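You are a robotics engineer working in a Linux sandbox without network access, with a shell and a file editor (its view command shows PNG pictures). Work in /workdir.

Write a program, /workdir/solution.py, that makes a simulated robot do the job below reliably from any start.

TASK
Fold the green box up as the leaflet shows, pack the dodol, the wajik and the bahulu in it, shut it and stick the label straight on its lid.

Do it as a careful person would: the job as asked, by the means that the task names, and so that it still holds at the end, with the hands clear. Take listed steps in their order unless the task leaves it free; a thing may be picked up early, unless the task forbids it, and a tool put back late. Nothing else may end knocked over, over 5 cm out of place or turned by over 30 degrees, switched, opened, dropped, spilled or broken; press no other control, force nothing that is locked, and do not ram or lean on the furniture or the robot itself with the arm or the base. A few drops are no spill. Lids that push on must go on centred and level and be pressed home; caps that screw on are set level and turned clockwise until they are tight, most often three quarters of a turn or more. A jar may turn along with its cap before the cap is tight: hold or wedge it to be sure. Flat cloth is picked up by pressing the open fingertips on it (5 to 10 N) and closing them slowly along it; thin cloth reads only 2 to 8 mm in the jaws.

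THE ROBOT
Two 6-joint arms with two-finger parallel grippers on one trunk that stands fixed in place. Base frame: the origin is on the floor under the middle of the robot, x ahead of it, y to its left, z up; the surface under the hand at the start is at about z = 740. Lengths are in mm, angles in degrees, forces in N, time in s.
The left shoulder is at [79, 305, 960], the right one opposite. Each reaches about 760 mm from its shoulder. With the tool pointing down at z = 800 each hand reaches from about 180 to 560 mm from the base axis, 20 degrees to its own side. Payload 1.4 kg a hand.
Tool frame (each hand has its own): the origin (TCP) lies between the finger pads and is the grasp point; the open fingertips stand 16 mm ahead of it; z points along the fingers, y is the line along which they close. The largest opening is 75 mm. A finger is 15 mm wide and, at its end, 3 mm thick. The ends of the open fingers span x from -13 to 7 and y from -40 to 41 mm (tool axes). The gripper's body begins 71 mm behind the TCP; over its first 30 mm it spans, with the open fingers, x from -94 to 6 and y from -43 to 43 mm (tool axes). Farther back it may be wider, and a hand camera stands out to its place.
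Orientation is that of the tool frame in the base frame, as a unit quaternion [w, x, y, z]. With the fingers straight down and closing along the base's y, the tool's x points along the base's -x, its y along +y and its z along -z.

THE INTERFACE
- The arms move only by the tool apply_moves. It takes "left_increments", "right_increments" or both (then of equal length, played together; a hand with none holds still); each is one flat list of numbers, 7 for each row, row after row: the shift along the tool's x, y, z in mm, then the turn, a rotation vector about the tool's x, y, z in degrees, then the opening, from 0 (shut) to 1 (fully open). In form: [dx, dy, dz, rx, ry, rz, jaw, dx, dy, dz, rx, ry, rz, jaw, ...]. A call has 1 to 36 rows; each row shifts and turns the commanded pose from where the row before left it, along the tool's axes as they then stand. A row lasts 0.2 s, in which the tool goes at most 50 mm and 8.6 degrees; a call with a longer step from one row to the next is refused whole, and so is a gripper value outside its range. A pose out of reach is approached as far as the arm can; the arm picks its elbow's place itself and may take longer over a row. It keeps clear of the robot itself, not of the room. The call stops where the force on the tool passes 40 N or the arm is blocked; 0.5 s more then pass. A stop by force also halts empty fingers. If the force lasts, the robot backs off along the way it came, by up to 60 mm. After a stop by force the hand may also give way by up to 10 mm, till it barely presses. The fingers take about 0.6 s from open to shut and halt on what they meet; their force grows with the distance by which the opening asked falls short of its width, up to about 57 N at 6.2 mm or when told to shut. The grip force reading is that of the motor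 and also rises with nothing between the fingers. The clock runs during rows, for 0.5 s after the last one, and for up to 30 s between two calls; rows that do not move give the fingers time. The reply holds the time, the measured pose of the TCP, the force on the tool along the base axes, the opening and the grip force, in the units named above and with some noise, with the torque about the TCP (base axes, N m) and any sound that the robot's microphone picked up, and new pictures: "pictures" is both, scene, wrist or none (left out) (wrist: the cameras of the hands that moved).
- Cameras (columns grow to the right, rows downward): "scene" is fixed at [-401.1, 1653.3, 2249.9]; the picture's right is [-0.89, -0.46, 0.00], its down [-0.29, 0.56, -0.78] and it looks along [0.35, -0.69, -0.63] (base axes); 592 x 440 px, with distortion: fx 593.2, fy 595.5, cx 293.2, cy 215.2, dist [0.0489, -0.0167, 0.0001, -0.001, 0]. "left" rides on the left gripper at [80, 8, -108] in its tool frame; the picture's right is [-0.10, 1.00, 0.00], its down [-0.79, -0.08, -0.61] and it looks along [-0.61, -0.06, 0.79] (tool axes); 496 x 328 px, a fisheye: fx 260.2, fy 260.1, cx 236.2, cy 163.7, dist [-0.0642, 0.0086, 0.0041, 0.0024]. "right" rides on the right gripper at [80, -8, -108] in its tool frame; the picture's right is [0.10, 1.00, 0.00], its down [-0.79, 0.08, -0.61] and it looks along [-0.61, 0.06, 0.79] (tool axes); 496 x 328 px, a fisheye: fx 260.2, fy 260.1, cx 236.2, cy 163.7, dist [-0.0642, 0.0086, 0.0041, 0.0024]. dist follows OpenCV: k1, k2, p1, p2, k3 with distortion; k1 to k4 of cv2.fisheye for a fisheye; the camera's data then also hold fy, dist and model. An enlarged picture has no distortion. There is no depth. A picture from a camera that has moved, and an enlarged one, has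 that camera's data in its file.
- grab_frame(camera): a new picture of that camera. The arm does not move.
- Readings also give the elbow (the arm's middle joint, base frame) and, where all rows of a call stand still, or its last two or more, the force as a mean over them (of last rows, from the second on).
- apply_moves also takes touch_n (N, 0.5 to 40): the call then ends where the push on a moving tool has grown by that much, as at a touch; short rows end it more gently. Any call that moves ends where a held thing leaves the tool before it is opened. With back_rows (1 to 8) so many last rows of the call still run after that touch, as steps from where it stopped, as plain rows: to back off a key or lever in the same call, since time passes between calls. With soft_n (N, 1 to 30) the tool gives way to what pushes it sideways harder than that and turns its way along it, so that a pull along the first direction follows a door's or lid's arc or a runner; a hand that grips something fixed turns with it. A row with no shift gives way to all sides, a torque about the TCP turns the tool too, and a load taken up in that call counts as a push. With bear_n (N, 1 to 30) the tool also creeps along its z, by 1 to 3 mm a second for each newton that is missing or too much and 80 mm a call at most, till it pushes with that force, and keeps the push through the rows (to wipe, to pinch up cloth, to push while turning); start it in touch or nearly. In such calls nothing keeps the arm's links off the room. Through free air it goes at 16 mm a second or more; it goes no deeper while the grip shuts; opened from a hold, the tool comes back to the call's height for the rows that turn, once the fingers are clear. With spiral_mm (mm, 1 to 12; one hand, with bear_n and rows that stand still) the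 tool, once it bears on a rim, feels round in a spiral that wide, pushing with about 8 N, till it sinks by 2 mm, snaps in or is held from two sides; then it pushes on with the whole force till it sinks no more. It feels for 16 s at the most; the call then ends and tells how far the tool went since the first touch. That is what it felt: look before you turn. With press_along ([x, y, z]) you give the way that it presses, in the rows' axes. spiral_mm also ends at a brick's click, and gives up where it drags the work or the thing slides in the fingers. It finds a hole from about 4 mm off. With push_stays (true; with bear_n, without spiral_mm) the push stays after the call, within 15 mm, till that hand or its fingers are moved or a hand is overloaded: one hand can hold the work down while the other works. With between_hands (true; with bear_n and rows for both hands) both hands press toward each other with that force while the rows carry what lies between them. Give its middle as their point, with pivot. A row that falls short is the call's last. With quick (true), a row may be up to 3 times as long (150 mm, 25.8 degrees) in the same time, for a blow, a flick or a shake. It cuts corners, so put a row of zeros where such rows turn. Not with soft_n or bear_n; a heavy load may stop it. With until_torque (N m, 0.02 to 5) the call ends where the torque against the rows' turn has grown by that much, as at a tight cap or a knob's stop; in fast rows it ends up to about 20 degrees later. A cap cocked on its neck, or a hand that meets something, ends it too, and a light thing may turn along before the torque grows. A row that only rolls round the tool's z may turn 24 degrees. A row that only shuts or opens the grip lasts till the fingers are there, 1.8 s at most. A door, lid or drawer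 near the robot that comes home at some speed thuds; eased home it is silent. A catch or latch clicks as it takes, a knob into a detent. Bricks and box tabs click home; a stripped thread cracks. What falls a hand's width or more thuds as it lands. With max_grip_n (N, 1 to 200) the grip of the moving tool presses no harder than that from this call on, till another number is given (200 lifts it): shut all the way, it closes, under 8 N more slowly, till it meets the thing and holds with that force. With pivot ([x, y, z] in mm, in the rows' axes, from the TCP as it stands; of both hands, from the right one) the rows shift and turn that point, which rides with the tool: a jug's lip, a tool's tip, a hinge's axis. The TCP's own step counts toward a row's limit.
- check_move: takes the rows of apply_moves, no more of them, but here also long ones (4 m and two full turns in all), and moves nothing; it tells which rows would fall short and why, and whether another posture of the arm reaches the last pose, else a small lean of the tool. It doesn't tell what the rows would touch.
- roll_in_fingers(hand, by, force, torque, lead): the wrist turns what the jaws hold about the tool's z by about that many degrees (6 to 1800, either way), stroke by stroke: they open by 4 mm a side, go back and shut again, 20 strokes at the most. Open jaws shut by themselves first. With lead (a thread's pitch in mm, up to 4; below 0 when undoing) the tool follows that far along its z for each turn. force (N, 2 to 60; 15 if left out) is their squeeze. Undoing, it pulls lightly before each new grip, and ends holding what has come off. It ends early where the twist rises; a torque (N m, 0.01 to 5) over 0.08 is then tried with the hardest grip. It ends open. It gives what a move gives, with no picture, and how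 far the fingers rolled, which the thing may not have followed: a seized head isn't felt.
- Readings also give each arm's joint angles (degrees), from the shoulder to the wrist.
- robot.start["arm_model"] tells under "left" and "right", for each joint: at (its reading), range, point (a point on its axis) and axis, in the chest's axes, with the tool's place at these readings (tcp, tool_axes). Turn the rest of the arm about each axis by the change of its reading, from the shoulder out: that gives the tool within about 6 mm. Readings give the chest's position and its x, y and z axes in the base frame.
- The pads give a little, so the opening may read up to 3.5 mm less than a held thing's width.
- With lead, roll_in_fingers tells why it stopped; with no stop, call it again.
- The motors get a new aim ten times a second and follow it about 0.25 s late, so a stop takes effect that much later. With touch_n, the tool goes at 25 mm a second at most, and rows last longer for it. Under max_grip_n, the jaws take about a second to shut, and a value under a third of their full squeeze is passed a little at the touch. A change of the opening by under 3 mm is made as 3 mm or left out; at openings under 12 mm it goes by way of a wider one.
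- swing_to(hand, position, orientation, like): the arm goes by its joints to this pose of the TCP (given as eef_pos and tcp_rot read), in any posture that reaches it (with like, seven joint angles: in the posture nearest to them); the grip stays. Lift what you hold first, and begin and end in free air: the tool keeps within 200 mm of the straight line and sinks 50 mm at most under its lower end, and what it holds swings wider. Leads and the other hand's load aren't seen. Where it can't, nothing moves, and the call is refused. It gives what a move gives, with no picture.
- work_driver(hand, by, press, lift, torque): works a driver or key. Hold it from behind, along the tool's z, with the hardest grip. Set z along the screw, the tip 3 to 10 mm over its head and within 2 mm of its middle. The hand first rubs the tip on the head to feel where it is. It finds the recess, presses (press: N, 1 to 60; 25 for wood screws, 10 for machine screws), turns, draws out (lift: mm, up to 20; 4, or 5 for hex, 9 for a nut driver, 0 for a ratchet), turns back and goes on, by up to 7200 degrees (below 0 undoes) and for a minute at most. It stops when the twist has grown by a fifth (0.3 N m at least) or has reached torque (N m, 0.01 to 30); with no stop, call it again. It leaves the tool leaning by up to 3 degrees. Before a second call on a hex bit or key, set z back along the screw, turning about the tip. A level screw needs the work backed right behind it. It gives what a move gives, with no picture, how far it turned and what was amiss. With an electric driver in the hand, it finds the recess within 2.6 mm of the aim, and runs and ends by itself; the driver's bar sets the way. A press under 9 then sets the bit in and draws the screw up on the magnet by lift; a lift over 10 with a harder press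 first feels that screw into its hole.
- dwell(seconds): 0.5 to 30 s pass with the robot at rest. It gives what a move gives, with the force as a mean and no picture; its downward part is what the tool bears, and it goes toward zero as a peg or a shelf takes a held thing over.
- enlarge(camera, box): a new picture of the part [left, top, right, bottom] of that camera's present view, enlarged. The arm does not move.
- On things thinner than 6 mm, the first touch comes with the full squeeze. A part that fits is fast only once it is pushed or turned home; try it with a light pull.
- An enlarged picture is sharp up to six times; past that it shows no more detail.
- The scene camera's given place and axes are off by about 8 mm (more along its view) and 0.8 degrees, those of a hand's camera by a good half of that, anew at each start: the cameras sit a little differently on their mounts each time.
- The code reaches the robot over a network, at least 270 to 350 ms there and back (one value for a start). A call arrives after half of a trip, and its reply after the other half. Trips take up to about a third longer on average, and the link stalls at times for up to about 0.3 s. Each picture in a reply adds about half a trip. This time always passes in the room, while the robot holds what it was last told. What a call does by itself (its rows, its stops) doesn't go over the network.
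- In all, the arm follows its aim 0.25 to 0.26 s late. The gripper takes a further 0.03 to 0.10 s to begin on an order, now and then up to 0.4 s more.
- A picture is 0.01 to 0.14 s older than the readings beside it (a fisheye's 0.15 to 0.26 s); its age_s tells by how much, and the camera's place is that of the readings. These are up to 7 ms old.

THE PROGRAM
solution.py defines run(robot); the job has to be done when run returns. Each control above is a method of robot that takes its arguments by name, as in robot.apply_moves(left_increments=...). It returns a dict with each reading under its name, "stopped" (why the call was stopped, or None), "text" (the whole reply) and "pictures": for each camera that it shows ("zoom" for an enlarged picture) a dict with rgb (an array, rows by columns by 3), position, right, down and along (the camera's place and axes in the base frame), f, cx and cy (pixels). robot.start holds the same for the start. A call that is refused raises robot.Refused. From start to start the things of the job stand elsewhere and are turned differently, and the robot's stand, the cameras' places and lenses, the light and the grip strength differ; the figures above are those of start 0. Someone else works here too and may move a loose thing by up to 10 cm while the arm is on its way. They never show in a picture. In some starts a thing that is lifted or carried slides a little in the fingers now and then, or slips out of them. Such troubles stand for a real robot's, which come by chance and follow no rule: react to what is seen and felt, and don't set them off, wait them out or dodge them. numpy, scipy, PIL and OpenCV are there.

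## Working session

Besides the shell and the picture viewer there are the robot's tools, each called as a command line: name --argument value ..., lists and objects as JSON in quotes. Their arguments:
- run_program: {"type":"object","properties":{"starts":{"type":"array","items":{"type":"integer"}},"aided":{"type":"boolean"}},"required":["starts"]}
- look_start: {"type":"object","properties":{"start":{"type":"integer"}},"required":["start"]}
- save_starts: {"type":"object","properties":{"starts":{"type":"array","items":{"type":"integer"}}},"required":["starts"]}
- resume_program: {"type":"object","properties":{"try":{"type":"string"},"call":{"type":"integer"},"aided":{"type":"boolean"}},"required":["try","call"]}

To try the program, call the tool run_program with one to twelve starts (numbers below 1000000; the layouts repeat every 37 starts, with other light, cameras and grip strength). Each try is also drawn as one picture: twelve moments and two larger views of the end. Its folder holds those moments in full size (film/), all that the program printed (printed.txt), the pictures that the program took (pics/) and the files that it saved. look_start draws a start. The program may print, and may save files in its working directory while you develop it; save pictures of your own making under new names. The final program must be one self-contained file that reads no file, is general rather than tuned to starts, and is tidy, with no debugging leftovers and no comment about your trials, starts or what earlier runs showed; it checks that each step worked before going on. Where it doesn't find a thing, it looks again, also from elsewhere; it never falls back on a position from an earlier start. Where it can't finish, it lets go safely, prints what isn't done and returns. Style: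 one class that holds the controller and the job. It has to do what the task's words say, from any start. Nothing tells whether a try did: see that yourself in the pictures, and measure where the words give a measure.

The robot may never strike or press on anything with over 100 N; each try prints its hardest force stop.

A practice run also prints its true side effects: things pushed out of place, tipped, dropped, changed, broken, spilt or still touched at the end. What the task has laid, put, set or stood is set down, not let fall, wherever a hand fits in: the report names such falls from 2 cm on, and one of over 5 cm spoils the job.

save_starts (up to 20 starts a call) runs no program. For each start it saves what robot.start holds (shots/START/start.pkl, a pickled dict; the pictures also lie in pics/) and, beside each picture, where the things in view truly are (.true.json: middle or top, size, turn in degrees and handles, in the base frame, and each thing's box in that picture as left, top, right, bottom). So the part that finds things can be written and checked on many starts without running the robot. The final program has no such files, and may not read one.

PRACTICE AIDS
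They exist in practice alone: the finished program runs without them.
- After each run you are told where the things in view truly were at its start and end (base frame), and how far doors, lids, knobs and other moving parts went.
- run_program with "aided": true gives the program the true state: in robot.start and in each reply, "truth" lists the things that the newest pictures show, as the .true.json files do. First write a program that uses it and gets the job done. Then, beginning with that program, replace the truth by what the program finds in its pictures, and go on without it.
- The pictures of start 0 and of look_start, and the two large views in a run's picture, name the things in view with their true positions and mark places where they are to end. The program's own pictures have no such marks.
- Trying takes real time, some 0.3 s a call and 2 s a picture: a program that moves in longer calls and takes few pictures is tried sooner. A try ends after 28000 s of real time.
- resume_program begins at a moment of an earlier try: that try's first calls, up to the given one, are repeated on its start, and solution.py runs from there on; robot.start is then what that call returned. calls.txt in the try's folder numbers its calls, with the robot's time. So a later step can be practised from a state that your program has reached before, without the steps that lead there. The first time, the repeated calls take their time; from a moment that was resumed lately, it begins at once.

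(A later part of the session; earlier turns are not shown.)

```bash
        orders = {}
        for h, (q, push) in solved.items():
            a, orders[h] = self.arms[h], []
            for angles, torque, row in zip(q, push, plans[h]):
                a.sense = np.clip(a.sense + (angles - a.q) / 0.25, -1, 1)
                a.q, (a.goal, a.force, a.contact, a.jaw) = angles, row
                orders[h].append((angles + DEAD_BAND * a.sense + torque / STIFFNESS, a.jaw))
        self.send(orders, **options)

    def settle(self, *hands, times=2, within=1.0):
        """Nudges the joints that friction has left off their aim."""
        for _ in range(times):
            orders = {}
            for h in hands:
                a = self.arms[h]
                if norm(self.chain(a, a.q)[0][:3, 3] - self.read_pose(h)[:3, 3]) < within:
                    continue
                off = a.q - self.joints(h)
                further = np.where(off * a.sense > 0, a.sense + off / DEAD_BAND, np.sign(off))
                a.sense = np.where(abs(off) > (0.08, 0.08, 0.08, 0.2, 0.2, 0.3), further, a.sense)
                push = self.torques(a, a.q, a.force, a.contact)
                orders[h] = [(a.q + DEAD_BAND * a.sense + push / STIFFNESS, a.jaw)]
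            if orders:
                self.send(orders)

    def send(self, orders, **options):
        """Turns rows of joint angles into the robot's steps and plays them."""
        count = max(map(len, orders.values()))
        poses, rows = {}, {h: [] for h in orders}
        for h in orders:
            a = self.arms[h]
            orders[h] += orders[h][-1:] * (count - len(orders[h]))
            q = np.clip([order[0] for order in orders[h]], a.range[:, 0] + 0.4, a.range[:, 1] - 0.4)
            poses[h] = np.concatenate([a.told[None], self.chain(a, q)[0]]) @ shift(0, 0, -TIP)
        steps = {h: six(inv(p[:-1]) @ p[1:]) for h, p in poses.items()}
        for i in range(count):
            n = 1 + int(max(max(norm(s[i, :3]) / 8.5, norm(s[i, 3:]) / 49) for s in steps.values()))
            for h in orders:
                parts = motion(steps[h][i] * np.arange(n + 1)[:, None] / n)
                rows[h] += [[*d[3:], *d[:3], orders[h][i][1] / OPEN] for d in six(inv(parts[:-1]) @ parts[1:])]
        for h in orders:
            self.arms[h].told = poses[h][-1] @ shift(0, 0, TIP)
        for i in range(0, len(rows[h]), 36):
            self.reply = self.robot.apply_moves(
                **{h + "_increments": np.ravel(r[i:i + 36]).tolist() for h, r in rows.items()}, **options)
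            fault = self.reply["stopped"] or next((k + str(v) for k, v in self.reply.items() if "out of reach" in k), None)
            if fault:
                for h in orders:
                    self.resync(h)
                raise Snag("the arm stopped: " + fault)

    def wait(self, seconds):
        self.reply = self.robot.dwell(seconds=seconds)

    # ---------------------------------------------------------------- clearance

    def build_gripper(self):
        """Balls (x, y, z, radius) that fill a finger and the rest of the hand."""
        finger = []
        for depth in (2, 7, 13, 20, 28, 37, 47, 58, 70):
            r = np.interp(depth, (0, 28, 66), (1.5, 3.6, 11.5))
            back = -6.5 - 0.85 * depth + r
            finger += [(x, r, -depth, r) for x in np.linspace(back, 6.5 - r, 2 + int((6 - back) / max(2 * r, 9)))]
        self.finger = np.array(finger)
        self.palm = np.array([(x, y, -95, 14) for x in (-80, -56, -32, -8) for y in (-30, -10, 10, 30)]
                             + [(-44, 0, z, 31) for z in (-135, -160, -185)]
                             + [(x, 5, -141, 7) for x in (0, 20, 40, 60)] + [(86, 8, -134, 16)], float)

    def balls(self, h, q, jaw):
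        """Centres (in the arm's own reckoning) and radii of the balls that fill an arm."""
        tool, points, axes = self.chain(self.arms[h], q)
        finger = self.finger + (0, jaw / 2, 0, 0)
        hand = np.vstack([finger, finger * (1, -1, 1, 1), self.palm * (1, SIDE[h], 1, 1)])
        wrist = carry(tool, (-44, 0, -182))
        out = unit(points[..., 4, :] - wrist)
        more = [(wrist + out * 45, 31), (wrist + out * 68, 29), (points[..., 3, :] + axes[..., 3, :] * 12, 35),
                (points[..., 3, :] - axes[..., 3, :] * 12, 35)]
        more += [(points[..., 3, :] + (points[..., 2, :] - points[..., 3, :]) * t, 32) for t in np.linspace(0.2, 1, 5)]
        return (np.concatenate([carry(tool, hand[:, :3]), np.stack([m[0] for m in more], -2)], -2),
                np.r_[hand[:, 3], [m[1] for m in more]])

    def true_balls(self, h, q, jaw):
        a = self.arms[h]
        centres, radii = self.balls(h, q + a.learnt[:6] + a.learnt[18:] * self.torques(a, q), jaw)
        return carry(self.base(a, a.learnt), centres), radii

    def room(self, h, goals, jaw=OPEN, other=None):
        """For each pose: what is left to spare of reach, and of the gaps to the robot and to what stands about."""
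        q, spare = self.motor_angles(h, goals)
        centres, radii = self.balls(h, q, jaw)
        gaps = [spare * 3, (box_distance(centres, *PLATE) - radii).min(-1) - 24]
        if other is not None:
            others, other_radii = self.balls(OTHER[h], *other)
            some = np.r_[0:len(radii) - 33:3, len(radii) - 33:len(radii)]
            apart = norm(centres[..., some, None, :] - others[..., None, some, :]) - radii[some, None] - other_radii[some]
            gaps.append(apart.min((-1, -2)) - 26)
        centres, radii = self.true_balls(h, q, jaw)
        gaps.append((centres[..., 2] - radii)[..., 2 * len(self.finger):].min(-1) - TABLE - 6)
        for place, low, high in self.obstacles.values():
            gaps.append((box_distance(carry(inv(place), centres), low, high) - radii).min(-1) - 8)
        return np.min(gaps, 0)

    def stance(self, h):
        return self.arms[h].q, self.arms[h].jaw
E
cat > src/20_vision.py <<'E'

    # ---------------------------------------------------------------- the box's shape

    def build_blank(self):
        """The panels, and points along their cut edges and creases."""
        table = dict(MIDDLE_PANELS)
        for h in HANDS:
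            for name, (parent, crease, outline) in SIDE_PANELS.items():
                table[f"{h} {name}"] = (f"{h} {parent}" if parent in SIDE_PANELS else parent, -SIDE[h] * X, crease,
                                        (np.array(outline) * (-SIDE[h], 1))[::-SIDE[h]])
        floor = np.array([(-1, -1), (1, -1), (1, 1), (-1, 1)]) * (FLOOR_X, FLOOR_Y)
        self.panels = {"floor": SimpleNamespace(parent=None, outline=floor, line=["floor"])}
        for name, (parent, way, crease, outline) in table.items():
            self.panels[name] = SimpleNamespace(
                parent=parent, way=way, hinge=way * crease + Z * HALF_CARD, axis=np.cross(way, Z),
                outline=np.array(outline, float), line=self.panels[parent].line + [name])
        names = list(self.panels)
        lines = [("floor", "floor", (np.array(SLOT) * (sx, sy))[::sx * sy]) for sx in (1, -1) for sy in (1, -1)]
        for name, panel in self.panels.items():
            hull = cv2.convexHull(panel.outline.astype(np.float32))[:, 0]
            panel.normals = unit(np.roll(hull, -1, 0) - hull) @ [[0, -1], [1, 0]]
            panel.limits = dot(panel.normals, hull)
            if panel.parent:
                lines += [(name, name, panel.outline[[-1, 0]]), (panel.parent, name, panel.outline[[0, -1]])]
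            if panel.parent and name not in ("back", "lid"):
                lines.append((name, "floor", panel.outline))
        rows = []
        for name, crease, line in lines:
            points, ways = dotted(line, 5.0)
            for point, way in zip(points, ways):
                inside = [p for p in self.panels.values() if p.parent == name and crease == "floor"
                          and abs(point @ p.way[:2] - p.hinge @ p.way) < 2.5]
                if not inside or name == "floor":
                    rows.append((*point, way[1], -way[0], names.index(name), names.index(crease)))
        rows = np.array(rows)
        self.edges = SimpleNamespace(points=np.c_[rows[:, :2], np.full(len(rows), HALF_CARD)],
                                     normals=np.c_[rows[:, 2:4], np.zeros(len(rows))],
                                     panel=rows[:, 4].astype(int), crease=rows[:, 5].astype(int))
        self.moved_by = np.array([[other in panel.line[1:] for other in names] for panel in self.panels.values()])

    def folded(self, angles=None):
        """Each panel's motion from the flat blank to its place at these crease angles."""
        angles = {**self.angles, **(angles or {})}
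        poses = {"floor": np.eye(4)}
        for name, panel in list(self.panels.items())[1:]:
            poses[name] = poses[panel.parent] @ swing(panel.hinge, panel.axis, angles[name])
        return poses

    @property
    def box(self):
        return planar(*self.box_places[-1])

    def hidden(self, eye, points, poses, balls):
        """Which points (box frame) the box itself or an arm hides from the eye."""
        rays = points - eye
        length = norm(rays)
        out = np.zeros(len(points), bool)
        for panel, place in zip(self.panels.values(), poses):
            start, ways = carry(inv(place), eye), rays @ place[:3, :3]
            t = (HALF_CARD - start[2]) / np.where(abs(ways[:, 2]) < 1e-6, 1e-6, ways[:, 2])
            hits = start[:2] + ways[:, :2] * t[:, None]
            out |= (t > 0) & ((1 - t) * length > 1.5) & (hits @ panel.normals.T < panel.limits + 0.5).all(1)
        centres, radii = balls[0] - eye, balls[1]
        far = norm(centres)
        along = (rays / length[:, None]) @ centres.T
        near = far ** 2 - along ** 2 < (radii + 1.5 + 0.02 * far) ** 2
        return out | (near & (along > 0) & (along < length[:, None] + radii) & (far > 40)).any(1)

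    def edge_points(self, eye, angles):
        """The edges of the faces that are turned toward the eye, in the box frame."""
        poses = np.array(list(self.folded(angles).values()))
        e, own = self.edges, poses[self.edges.panel]
        middle = (own[:, :3, :3] @ e.points[..., None])[..., 0] + own[:, :3, 3]
        outward, up = (own[:, :3, :3] @ e.normals[..., None])[..., 0], own[:, :3, 2]
        facing = dot(unit(eye - middle), up)
        fold = np.array([{**self.angles, **angles}[name] for name in self.panels])[e.crease]
        side = np.sign(facing)
        mitre = np.clip(-side * np.tan(np.radians(fold) / 2), -2, 0.6)
        points = middle + HALF_CARD * (up * side[:, None] + outward * mitre[:, None])
        usable = (abs(facing) > 0.15) & ((e.crease == 0) | (fold > 25))
        return points, outward, up, usable, poses

    # ---------------------------------------------------------------- seeing the box

    def shoot(self, h):
        """A picture of a hand's camera, with what the fitting needs."""
        self.reply = {**self.reply, **self.robot.grab_frame(camera=h)}
        return self.prepare(h, self.reply["pictures"][h])

    def prepare(self, h, camera):
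        rgb = cv2.GaussianBlur(camera["rgb"].astype(np.float32), (0, 0), 0.6)
        a, q = self.arms[h], self.joints(h)
        return SimpleNamespace(hand=h, camera=camera, rgb=rgb, green=rgb[..., 1] - rgb[..., 0], light=rgb.mean(2),
                               q=q, load=self.torques(a, q) - self.torques(a, q, a.force, a.contact),
                               arms={k: (self.joints(k), self.width(k)) for k in HANDS})

    def eye(self, view, learnt=None):
        """The true pose of the camera that took a view."""
        a = self.arms[view.hand]
        learnt = a.learnt if learnt is None else learnt
        return self.true_pose(a, view.q, view.load, learnt) @ a.mount @ motion(learnt[12:18])

    def arm_balls(self, view, frame):
        centres, radii = zip(*(self.true_balls(h, *view.arms[h]) for h in HANDS))
        return carry(frame, np.vstack(centres)), np.concatenate(radii)

    def find_edges(self, view, eye, angles, reach):
        """Looks across each visible edge of the model for the edge in the picture."""
        points, outward, up, usable, poses = self.edge_points(eye[:3, 3], angles)
        local = inv(eye)
        pixels = project(view.camera, carry(local, points))
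        height, width = view.light.shape
        usable &= (abs(pixels - (width / 2, height / 2)) < (width / 2 - 4, height / 2 - 4)).all(1)
        usable &= unit(carry(local, points))[:, 2] > 0.55
        index = np.flatnonzero(usable)
        index = index[~self.hidden(eye[:3, 3], points[index], poses, self.arm_balls(view, eye @ inv(self.eye(view))))]
        points, outward, pixels = points[index], outward[index], pixels[index]
        across = unit(project(view.camera, carry(local, points + np.cross(up[index], outward))) - pixels)[:, ::-1] * (1, -1)
        across *= np.sign(dot(project(view.camera, carry(local, points + outward)) - pixels, across))[:, None]
        offsets = np.arange(-reach - 3.5, reach + 3.6, 0.5)
        line = pixels[:, None] + across[:, None] * offsets[:, None]
        green, light = sample(view.green, line), sample(view.light, line)
        inside, beyond = green[:, :-10], green[:, 10:]
        is_green = inside > 0.17 * light[:, :-10] + 3
        colour = (green[:, 3:-7] - green[:, 7:-3]) / np.maximum(inside, 8)
        shade = abs(light[:, 3:-7] - light[:, 7:-3]) / (light[:, :-10] + light[:, 10:] + 10) * 2
        on_green = (beyond > 0.17 * light[:, 10:] + 3) & (np.minimum(green[:, 7:-3], green[:, 8:-2]) > 0.15 * light[:, 7:-3])
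        found, strength = peak(is_green * np.where(on_green, np.minimum(shade * 1.5, shade * 0.3 + 0.2), colour),
                               offsets[5:-5], reach)
        return SimpleNamespace(index=index, points=points, across=across, target=pixels + across * found[:, None],
                               off=found, strength=strength, poses=poses)

    def fit_box(self, view, eye, spread, free, reaches):
        """Fits the camera's pose (box frame) and the free creases to a view.

        spread: how far box (x, y, yaw) and camera (turn, shift) may be off; free: the same for creases.
        """
        names = list(self.panels)
        columns = [names.index(name) for name in free]
        prior = np.r_[spread[0], spread[0], spread[1], [spread[2]] * 3, [spread[3]] * 3, list(free.values())] ** -2.0
        x, start = np.zeros(len(prior)), eye

        def state():
            return (inv(planar(*x[:3], 0)) @ start @ motion(x[3:9]),
                    {name: self.angles[name] + d for name, d in zip(free, x[9:])})

        for reach in reaches:
            eye, angles = state()
            e = self.find_edges(view, eye, angles, reach)
            good = e.strength > 0.14
            index, points, across, off = e.index[good], e.points[good], e.across[good], e.off[good]
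            local = carry(inv(eye), points)
            slope = np.stack([dot(project(view.camera, local + d * 0.1) - project(view.camera, local), across) * 10
                              for d in np.eye(3)], -1)
            in_box = slope @ eye[:3, :3].T
            parts = [in_box[:, :2], np.radians(np.cross(points, in_box)[:, 2:]),
                     -np.radians(np.cross(local, slope)), -slope]
            for name, column in zip(free, columns):
                panel, place = self.panels[name], e.poses[column]
                parts.append((np.radians(np.cross(points - carry(place, panel.hinge), in_box) @ (place[:3, :3] @ panel.axis))
                              * self.moved_by[self.edges.panel[index], column])[:, None])
            jacobian, change = np.hstack(parts), np.zeros(len(x))
            trust = np.clip(e.strength[good] / 0.5, 0.25, 1) ** 2 * np.where(self.edges.crease[index] > 0, 0.3, 1)
            for scale in (reach, reach / 2, reach / 3, reach / 4, reach / 4):
                weight = trust / (1 + ((off - jacobian @ change) / scale) ** 2) ** 2 / max(1, reach / 2) ** 2
                normal, pull = jacobian.T @ (jacobian * weight[:, None]), jacobian.T @ (weight * off)
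                change = np.linalg.solve(normal + np.diag(prior), pull - prior * x)
            x = x + change
        eye, angles = state()
        normal, pull = normal[3:, 3:], pull[3:] - normal[3:] @ change
        creases = np.linalg.inv(normal[6:, 6:] + np.diag(prior[9:]))
        hit = np.zeros(len(e.index), bool)
        hit[good] = abs(off - jacobian @ change) < 1.3
        doubt = np.diag(np.linalg.inv(jacobian.T @ (jacobian * weight[:, None]) + np.diag(prior))) ** 0.5
        return SimpleNamespace(
            eye=eye, angles=angles, moved=x[:3], doubt=dict(zip(free, doubt[9:])), place_doubt=doubt[:3],
            hits=hit.sum(), share=hit.mean() if len(hit) else 0.0, edges=e, hit=hit,
            normal=normal[:6, :6] - normal[:6, 6:] @ creases @ normal[6:, :6],
            pull=pull[:6] - normal[:6, 6:] @ creases @ (pull[6:] - prior[9:] * x[9:]))

    # ---------------------------------------------------------------- learning the arms

    def fit_mount(self, view):
        """Finds how the camera sits on the open hand, from the fingers' outline."""
        h = view.hand
        a = self.arms[h]
        points, ways = (np.vstack(v) * (1, SIDE[h], 1) for v in zip(*(dotted(np.array(line, float), 2.5)
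                                                                     for line in GRIPPER_OUTLINE)))
        image = view.rgb[..., 1]
        dark = np.median(image[-38:-13, 170:330])
        x, prior = np.zeros(6), ARM_SPREAD[12:18] ** -2.0

        def pixels(x, ahead=0.0):
            return project(view.camera, carry(inv(a.mount @ motion(x)), points + ways * ahead))

        for reach in (24, 18, 12, 8, 4, 2, 2):
            here = pixels(x)
            across = unit(pixels(x, 0.2) - here)[:, ::-1] * (SIDE[h], -SIDE[h])
            offsets = np.arange(-reach - 4, reach + 4.1, 0.5)
            line = sample(image, here[:, None] + across[:, None] * offsets[:, None])
            off, strength = peak((line[:, 8:-4] - line[:, 4:-8]) * (line[:, :-12] < dark * 1.6)
                                 * (line[:, 12:] > 1.35 * line[:, :-12]), offsets[6:-6], reach)
            jacobian = np.stack([dot(pixels(x + d * 0.01) - here, across) * 100 for d in np.eye(6)], -1)
            change = np.zeros(6)
            for scale in (reach, reach / 2, reach / 4, reach / 4):
                weight = (strength > 12) / (1 + ((off - jacobian @ change) / scale) ** 2) ** 2 / max(1, reach / 2) ** 2
                normal = jacobian.T @ (jacobian * weight[:, None]) + np.diag(prior)
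                change = np.linalg.solve(normal, jacobian.T @ (weight * off) - prior * x)
            x = x + change
        if (weight > 0.5).mean() < 0.55:
            return False
        a.mean[12:18] = a.learnt[12:18] = x
        a.weight[12:18, 12:18] = np.linalg.inv(np.linalg.inv(normal) + np.diag([0.05] * 3 + [0.3] * 3) ** 2)
        return True

    def remember(self, view, fit):
        """Keeps what a fit tells about the camera's pose over the box, and learns from it."""
        soften = np.linalg.inv(np.eye(6) + fit.normal * LOOK_NOISE ** 2)
        self.looks.append(SimpleNamespace(hand=view.hand, q=view.q, load=view.load, eye=fit.eye,
                                          place=len(self.box_places) - 1,
                                          normal=soften @ fit.normal, pull=soften @ fit.pull))
        self.adjust()

    def adjust(self, rounds=2):
        """Finds the arms' errors and the box's places that agree best with all the looks."""
        size = len(ARM_MEAN)
        for _ in range(rounds):
            places = np.array(self.box_places)
            normal = np.diag(np.r_[np.zeros(2 * size), np.full(places.size, 1e-3)])
            pull = np.zeros(len(normal))
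            for i, (h, a) in enumerate(self.arms.items()):
                own = np.arange(size) + i * size
                normal[np.ix_(own, own)] += a.weight
                pull[own] -= a.weight @ (a.learnt - a.mean)
                looks = [look for look in self.looks if look.hand == h]
                if not looks:
                    continue
                many = SimpleNamespace(hand=h, **{k: np.array([getattr(look, k) for look in looks])
                                                  for k in ("q", "load", "eye", "place")})

                def error(d):
                    return six(inv(planar(*(places[many.place] + d[size:]).T) @ many.eye) @ self.eye(many, a.learnt + d[:size]))

                off = error(np.zeros(size + 3))
                slopes = np.stack([(error(d * 0.01) - off) * 100 for d in np.eye(size + 3)], -1)
                for look, e, slope in zip(looks, off, slopes):
                    force = look.pull - look.normal @ e
                    misfit = force @ np.linalg.solve(look.normal + 1e-3 * np.eye(6), force)
                    trust = 1 / (1 + misfit / 40) if len(looks) > 4 else 1
                    both = np.r_[own, 2 * size + 3 * look.place + np.arange(3)]
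                    normal[np.ix_(both, both)] += trust * slope.T @ look.normal @ slope
                    pull[both] += trust * slope.T @ force
                    look.misfit = misfit
            change = np.linalg.solve(normal, pull)
            for i, a in enumerate(self.arms.values()):
                a.learnt = a.learnt + change[i * size:(i + 1) * size]
            self.box_places = list(places + change[2 * size:].reshape(-1, 3))
        self.doubt = np.linalg.inv(normal)
        for h, a in self.arms.items():
            a.goal = self.true_pose(a, a.q, self.torques(a, a.q) - self.torques(a, a.q, a.force, a.contact), a.learnt)

    def top_view(self, view, cell=6.0, height=0.0):
        """The view laid onto the table: colours, where they count, and the cells' places."""
        grid = np.stack(np.meshgrid(np.arange(-120, 1000, cell), np.arange(-720, 720, cell), [TABLE + height],
                                    indexing="ij"), -1)[:, :, 0]
        local = carry(inv(self.eye(view)), grid)
        pixels = project(view.camera, local).astype(np.float32)
        rgb = cv2.remap(view.rgb, pixels[..., 0], pixels[..., 1], cv2.INTER_LINEAR)
        seen = cv2.remap(self.free_pixels(view), pixels[..., 0], pixels[..., 1], cv2.INTER_NEAREST) > 0
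        return rgb, seen & (unit(local)[..., 2] > 0.55), grid

    def free_pixels(self, view):
        """The part of a view that no arm covers."""
        free = np.ones(view.light.shape, np.uint8)
        centres, radii = self.arm_balls(view, inv(self.eye(view)))
        for centre, radius, pixel in zip(centres, radii, project(view.camera, centres)):
            if norm(centre) > 40 and centre[2] > 0:
                size = view.camera["f"] * np.arcsin(min(0.99, (radius + 3) / norm(centre))) + 3
                cv2.circle(free, tuple(pixel.astype(int)), int(size), 0, -1)
        return free

    def spot_blank(self, view):
        """Places (x, y, yaw) at which the flat blank fits the green of a view, the best first."""
        cell, half = 6.0, 54
        rgb, seen, grid = self.top_view(view, cell)
        red, green, blue = np.moveaxis(rgb, -1, 0)
        is_green = (green > 1.25 * red + 4) & (green > 1.08 * blue + 3)
        evidence = (seen * np.where(is_green, 1.0, np.where(green > np.median(green[seen]) * 0.6, -1.0, -0.3))).astype(np.float32)
        found = []
        for yaw in range(-180, 180, 5):
            shape = np.zeros((2 * half + 1, 2 * half + 1), np.float32)
            for panel in self.panels.values():
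                corners = panel.outline @ spin(Z, yaw)[:2, :2].T / cell + half
                cv2.fillPoly(shape, [(corners[:, ::-1] * 16).astype(np.int32)], 1, shift=4)
            scores = cv2.matchTemplate(evidence, shape, cv2.TM_CCORR)
            i, j = np.unravel_index(scores.argmax(), scores.shape)
            found.append((scores[i, j], *grid[i + half, j + half, :2], yaw))
        best = []
        for score, *place in sorted(found, reverse=True):
            if score > 300 and all(abs(wrap(place[2] - b[2])) > 20 for b in best):
                best.append(np.array(place))
        return best[:3]
E
cat > src/99_run.py <<'E'


def run(robot):
    Packer(robot).work()
E
cat > /tmp/t2.py <<'E'
import sys,pickle,json,time,glob; sys.path.insert(0,'/workdir')
exec(''.join(open(f).read() for f in sorted(glob.glob('/workdir/src/[0-2]*.py'))))
from mont import mont
np.set_printoptions(precision=2,suppress=True,linewidth=200)
st=pickle.load(open('/workdir/shots/9/start.pkl','rb')); p=Packer(SimpleNamespace(start=st))
for h in HANDS:
    a=p.arms[h]; q=np.random.uniform(a.range[:,0]*.6+a.range[:,1]*.4,a.range[:,0]*.2+a.range[:,1]*.8,(500,6)); q[:,1]=abs(q[:,1])*.8
    G=p.chain(a,q)[0]; t=time.time(); q2,sp=p.solve(a,G); print(time.time()-t,np.percentile(abs(q2-q),[50,90],axis=0),np.percentile(abs(six(inv(G)@p.chain(a,q2)[0])),90,axis=0),p.joints(h),st[h+'_joint angles'])
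print(len(p.edges.points),len(p.finger),len(p.palm))
ims=[]
for n in range(27):
    st=pickle.load(open(f'/workdir/shots/{n}/start.pkl','rb')); p=Packer(SimpleNamespace(start=st))
    tr=[t for f in glob.glob(f'/workdir/shots/{n}/pics/*.true.json') for t in json.load(open(f))['things'] if t['name']=='green box'][0]
    o=f"{n} {tr['centre'][:2]} {tr['yaw']}"
    for h in HANDS:
        t=time.time(); v=p.prepare(h,st['pictures'][h]); ok=p.fit_mount(v); best=None
        for pl in p.spot_blank(v):
            f=p.fit_box(v,inv(planar(*pl))@p.eye(v),(25,6,4,20),{},(20,16,12,8,5,3,2,2))
            if best is None or f.hits>best[1].hits: best=pl,f
        o+=f' | {ok}'
        if best: pl,f=best; B=p.eye(v)@inv(f.eye); o+=f' {pl} hits {f.hits} {f.share:.2f} {B[:3,3].round()} {heading(B):.0f} {time.time()-t:.1f}s'
    print(o)
E
python3 /tmp/t2.py
```

```text
0.002105236053466797 [[0.   0.   0.   0.   0.   0.  ]
 [0.   0.   0.   0.01 0.   0.01]] [0.   0.   0.   0.02 0.02 0.  ] [  7.31   1.14 102.17  77.9   89.51   7.31] [7.3, 1.2, 0.0, 102.2, 77.9, 89.5, 7.3]
0.001989126205444336 [[0.   0.   0.   0.   0.   0.  ]
 [0.   0.   0.   0.01 0.   0.01]] [0.   0.   0.   0.02 0.02 0.03] [44.8  18.01 88.88 72.3  89.34 44.45] [44.8, 18.0, 0.0, 88.8, 72.3, 89.3, 44.4]
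1161 36 24
0 [363.0, 128.0] -136.0 | True [ 390.  120. -135.] hits 296 0.91 [383. 127. 745.] -136 0.3s | True [ 390.  174. -135.] hits 303 0.95 [382. 159. 764.] -137 0.3s
1 [222.0, 133.0] -87.0 | True [258. 120. -85.] hits 289 0.85 [251. 128. 743.] -87 0.3s | True [234. 144. -85.] hits 298 0.93 [232. 139. 747.] -85 0.3s
2 [368.0, -205.0] -57.0 | True [ 378. -216.  -55.] hits 382 0.97 [ 376. -211.  744.] -56 0.3s | True [ 414. -198.  -55.] hits 317 0.89 [ 399. -195.  748.] -58 0.2s
3 [425.0, -61.0] 50.0 | True [396. -54.  45.] hits 210 0.85 [417. -59. 731.] 49 0.2s | True [486. -54.  50.] hits 277 0.85 [474. -74. 752.] 48 0.3s
4 [366.0, -59.0] -118.0 | True [ 378.  -78. -120.] hits 340 0.96 [373. -71. 749.] -119 0.3s | True [ 396.  -36. -120.] hits 295 0.91 [386. -43. 752.] -120 0.3s
5 [461.0, 50.0] 141.0 | True [486.  18. 140.] hits 339 0.98 [474.  32. 758.] 140 0.3s | True [498.  90. 145.] hits 296 0.77 [483.  78. 767.] 142 0.3s
6 [251.0, -17.0] -112.0 | True [ 318.  -66. -105.] hits 276 0.96 [309. -45. 748.] -105 0.3s | True [ 270.   24. -115.] hits 246 0.98 [263.  11. 752.] -114 0.2s
7 [438.0, -87.0] -5.0 | True [ 480. -114.   -5.] hits 325 0.94 [477. -98. 760.] -2 0.2s | True [474. -54.  -5.] hits 383 0.98 [457. -61. 757.] -7 0.3s
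8 [349.0, -46.0] -103.0 | True [ 336.  -30. -110.] hits 377 0.97 [331. -40. 735.] -108 0.3s | True [ 372.  -36. -105.] hits 286 0.92 [366. -43. 747.] -103 0.3s
9 [311.0, 24.0] -86.0 | True [300.  54. -85.] hits 366 0.94 [309.  38. 733.] -86 0.3s | True [342.  72. -90.] hits 367 0.89 [327.  55. 755.] -87 0.3s
10 [325.0, 72.0] -140.0 | True [ 372.   84. -145.] hits 302 0.88 [355.  76. 738.] -140 0.3s | True [ 348.   90. -140.] hits 271 0.90 [341.  84. 752.] -141 0.3s
11 [369.0, 140.0] -171.0 | True [ 390.  132. -170.] hits 239 0.98 [387. 141. 747.] -171 0.2s | True [ 396.  174. -170.] hits 293 0.90 [389. 165. 759.] -171 0.3s
12 [389.0, 88.0] 53.0 | True [426.  72.  50.] hits 271 0.97 [414.  79. 750.] 52 0.3s | True [420. 120.  50.] hits 209 0.82 [411.  93. 757.] 52 0.2s
13 [419.0, 20.0] 156.0 | True [450.   0. 155.] hits 279 0.96 [443.  12. 751.] 156 0.2s | True [438.  30. 155.] hits 328 0.96 [432.  25. 749.] 156 0.3s
14 [283.0, -23.0] -118.0 | True [ 306.  -48. -115.] hits 243 0.92 [304. -30. 743.] -117 0.2s | True [ 306.  -24. -120.] hits 281 0.87 [309. -28. 735.] -119 0.3s
15 [514.0, 98.0] 135.0 | True [564.  78. 135.] hits 297 0.95 [548.  95. 765.] 137 0.3s | True [540. 102. 135.] hits 323 0.87 [531. 102. 752.] 136 0.3s
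16 [541.0, 69.0] 121.0 | True [558.  54. 120.] hits 360 0.96 [551.  63. 747.] 121 0.3s | True [552.  78. 120.] hits 257 0.84 [550.  74. 745.] 120 0.3s
17 [524.0, 63.0] 72.0 | True [582.  60.  75.] hits 377 0.91 [564.  70. 762.] 76 0.3s | True [570. 102.  70.] hits 288 0.90 [543.  89. 770.] 71 0.3s
18 [440.0, -18.0] -63.0 | True [432. -30. -70.] hits 352 0.92 [429. -27. 744.] -68 0.3s | True [486. -60. -60.] hits 218 0.72 [471. -35. 736.] -65 0.3s
19 [343.0, 121.0] -106.0 | True [ 378.  132. -110.] hits 342 0.95 [374. 130. 742.] -108 0.2s | True [ 366.  162. -105.] hits 372 0.92 [353. 148. 756.] -104 0.2s
20 [367.0, 59.0] -65.0 | True [318. 120. -70.] hits 295 0.88 [354.  99. 691.] -67 0.2s | True [414. 102. -70.] hits 251 0.85 [396.  66. 758.] -67 0.2s
21 [324.0, -73.0] -74.0 | True [288. -78. -80.] hits 236 0.93 [300. -79. 737.] -77 0.2s | True [342. -60. -75.] hits 332 0.96 [339. -62. 745.] -74 0.2s
22 [305.0, -53.0] -88.0 | True [324. -66. -85.] hits 233 0.95 [320. -57. 742.] -87 0.2s | True [330. -12. -85.] hits 363 0.96 [321. -16. 753.] -85 0.2s
23 [368.0, 42.0] -87.0 | True [426.  36. -85.] hits 312 0.92 [418.  40. 744.] -83 0.3s | True [396.  48. -85.] hits 354 0.92 [386.  49. 748.] -87 0.3s
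24 [444.0, -63.0] 10.0 | True [ 486. -108.   10.] hits 314 0.93 [476. -82. 768.] 13 0.3s | True [450. -72.  10.] hits 364 0.96 [450. -72. 741.] 9 0.3s
25 [420.0, 9.0] -116.0 | True [ 444.    0. -115.] hits 360 0.92 [437.   6. 746.] -116 0.3s | True [ 468.   60. -120.] hits 336 0.95 [452.  44. 770.] -119 0.3s
26 [441.0, 28.0] -94.0 | True [450.  36. -95.] hits 241 0.78 [458.  40. 728.] -94 0.3s | True [486.  54. -95.] hits 291 0.88 [461.  50. 763.] -97 0.3s
```

```bash
cd /workdir; ls -la . src runs | head -120
```

```text
.:
total 14908
drwxr-xr-x  8 agent agent     4096 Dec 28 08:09 .
drwxr-xr-x 22 root  root      4096 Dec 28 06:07 ..
-rw-r--r--  1 agent agent      926 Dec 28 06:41 an1.py
-rw-r--r--  1 agent agent     2269 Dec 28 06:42 an2.py
-rw-r--r--  1 agent agent      659 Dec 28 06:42 an3.py
-rw-r--r--  1 agent agent     1519 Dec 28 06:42 an4.py
-rw-r--r--  1 agent agent     1141 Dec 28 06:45 an5.py
-rw-r--r--  1 agent agent      585 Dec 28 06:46 an6.py
-rw-r--r--  1 agent agent      901 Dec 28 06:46 an7.py
-rw-r--r--  1 agent agent     3043 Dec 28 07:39 an8.py
-rw-r--r--  1 agent agent     3129 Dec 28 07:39 an9.py
-rw-r--r--  1 agent agent     1393 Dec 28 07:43 an9.txt
-rw-r--r--  1 agent agent 15095339 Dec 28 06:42 cal9.pkl
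-rw-r--r--  1 agent agent     1328 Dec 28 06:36 e1.py
-rw-r--r--  1 agent agent     2298 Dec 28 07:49 e10.py
-rw-r--r--  1 agent agent     2358 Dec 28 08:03 e11.py
-rw-r--r--  1 agent agent     1325 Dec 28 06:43 e2.py
-rw-r--r--  1 agent agent     1361 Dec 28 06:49 e3.py
-rw-r--r--  1 agent agent     1074 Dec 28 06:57 e4.py
-rw-r--r--  1 agent agent     1965 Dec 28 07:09 e5.py
-rw-r--r--  1 agent agent     2398 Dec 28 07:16 e6.py
-rw-r--r--  1 agent agent     2979 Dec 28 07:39 e7.py
-rw-r--r--  1 agent agent     1679 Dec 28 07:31 e8.py
-rw-r--r--  1 agent agent     2575 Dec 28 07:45 e9.py
-rw-r--r--  1 agent agent     5696 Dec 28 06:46 lib0.py
-rw-r--r--  1 agent agent     5678 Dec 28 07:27 lib1.py
-rw-r--r--  1 agent agent      825 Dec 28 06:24 mont.py
drwxr-xr-x  2 agent agent     4096 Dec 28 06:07 pics
drwxr-xr-x 22 agent agent     4096 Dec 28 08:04 runs
drwxr-xr-x 29 agent agent     4096 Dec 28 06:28 shots
-rw-r--r--  1 agent agent    13732 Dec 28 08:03 solution.py
drwxr-xr-x  2 agent agent     4096 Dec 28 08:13 src
drwxr-xr-x  3 agent agent     4096 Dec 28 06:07 start0
-rw-r--r--  1 agent agent      449 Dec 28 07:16 t1.py
drwxr-xr-x  2 agent agent     4096 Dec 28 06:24 v
-rw-r--r--  1 agent agent     2647 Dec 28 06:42 vis0.py

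runs:
total 88
drwxr-xr-x 22 agent agent 4096 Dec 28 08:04 .
drwxr-xr-x  8 agent agent 4096 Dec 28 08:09 ..
drwxr-xr-x  4 agent agent 4096 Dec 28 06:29 003_start8
drwxr-xr-x  4 agent agent 4096 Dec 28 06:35 004_start9
drwxr-xr-x  4 agent agent 4096 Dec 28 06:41 005_start9
drwxr-xr-x  4 agent agent 4096 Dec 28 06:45 006_start9
drwxr-xr-x  4 agent agent 4096 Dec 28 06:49 007_start9
drwxr-xr-x  4 agent agent 4096 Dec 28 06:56 008_start9
drwxr-xr-x  4 agent agent 4096 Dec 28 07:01 009_start9
drwxr-xr-x  4 agent agent 4096 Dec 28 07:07 010_start9
drwxr-xr-x  4 agent agent 4096 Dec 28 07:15 011_start9
drwxr-xr-x  4 agent agent 4096 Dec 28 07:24 012_start9
drwxr-xr-x  4 agent agent 4096 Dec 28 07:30 013_start0
drwxr-xr-x  4 agent agent 4096 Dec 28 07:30 013_start1
drwxr-xr-x  4 agent agent 4096 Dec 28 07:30 013_start2
drwxr-xr-x  4 agent agent 4096 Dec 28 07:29 013_start9
drwxr-xr-x  4 agent agent 4096 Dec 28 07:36 014_start9
drwxr-xr-x  4 agent agent 4096 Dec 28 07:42 015_start9
drwxr-xr-x  4 agent agent 4096 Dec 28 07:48 016_start9
drwxr-xr-x  4 agent agent 4096 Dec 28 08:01 017_start9
drwxr-xr-x  4 agent agent 4096 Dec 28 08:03 018_start9
drwxr-xr-x  4 agent agent 4096 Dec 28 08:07 019_start9

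src:
total 60
drwxr-xr-x 2 agent agent  4096 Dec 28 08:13 .
drwxr-xr-x 8 agent agent  4096 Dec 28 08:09 ..
-rw-r--r-- 1 agent agent  4382 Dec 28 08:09 00_head.py
-rw-r--r-- 1 agent agent  3434 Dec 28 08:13 01_const.py
-rw-r--r-- 1 agent agent 14143 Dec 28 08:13 10_arm.py
-rw-r--r-- 1 agent agent 18218 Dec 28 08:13 20_vision.py
-rw-r--r-- 1 agent agent    43 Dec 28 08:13 99_run.py
```

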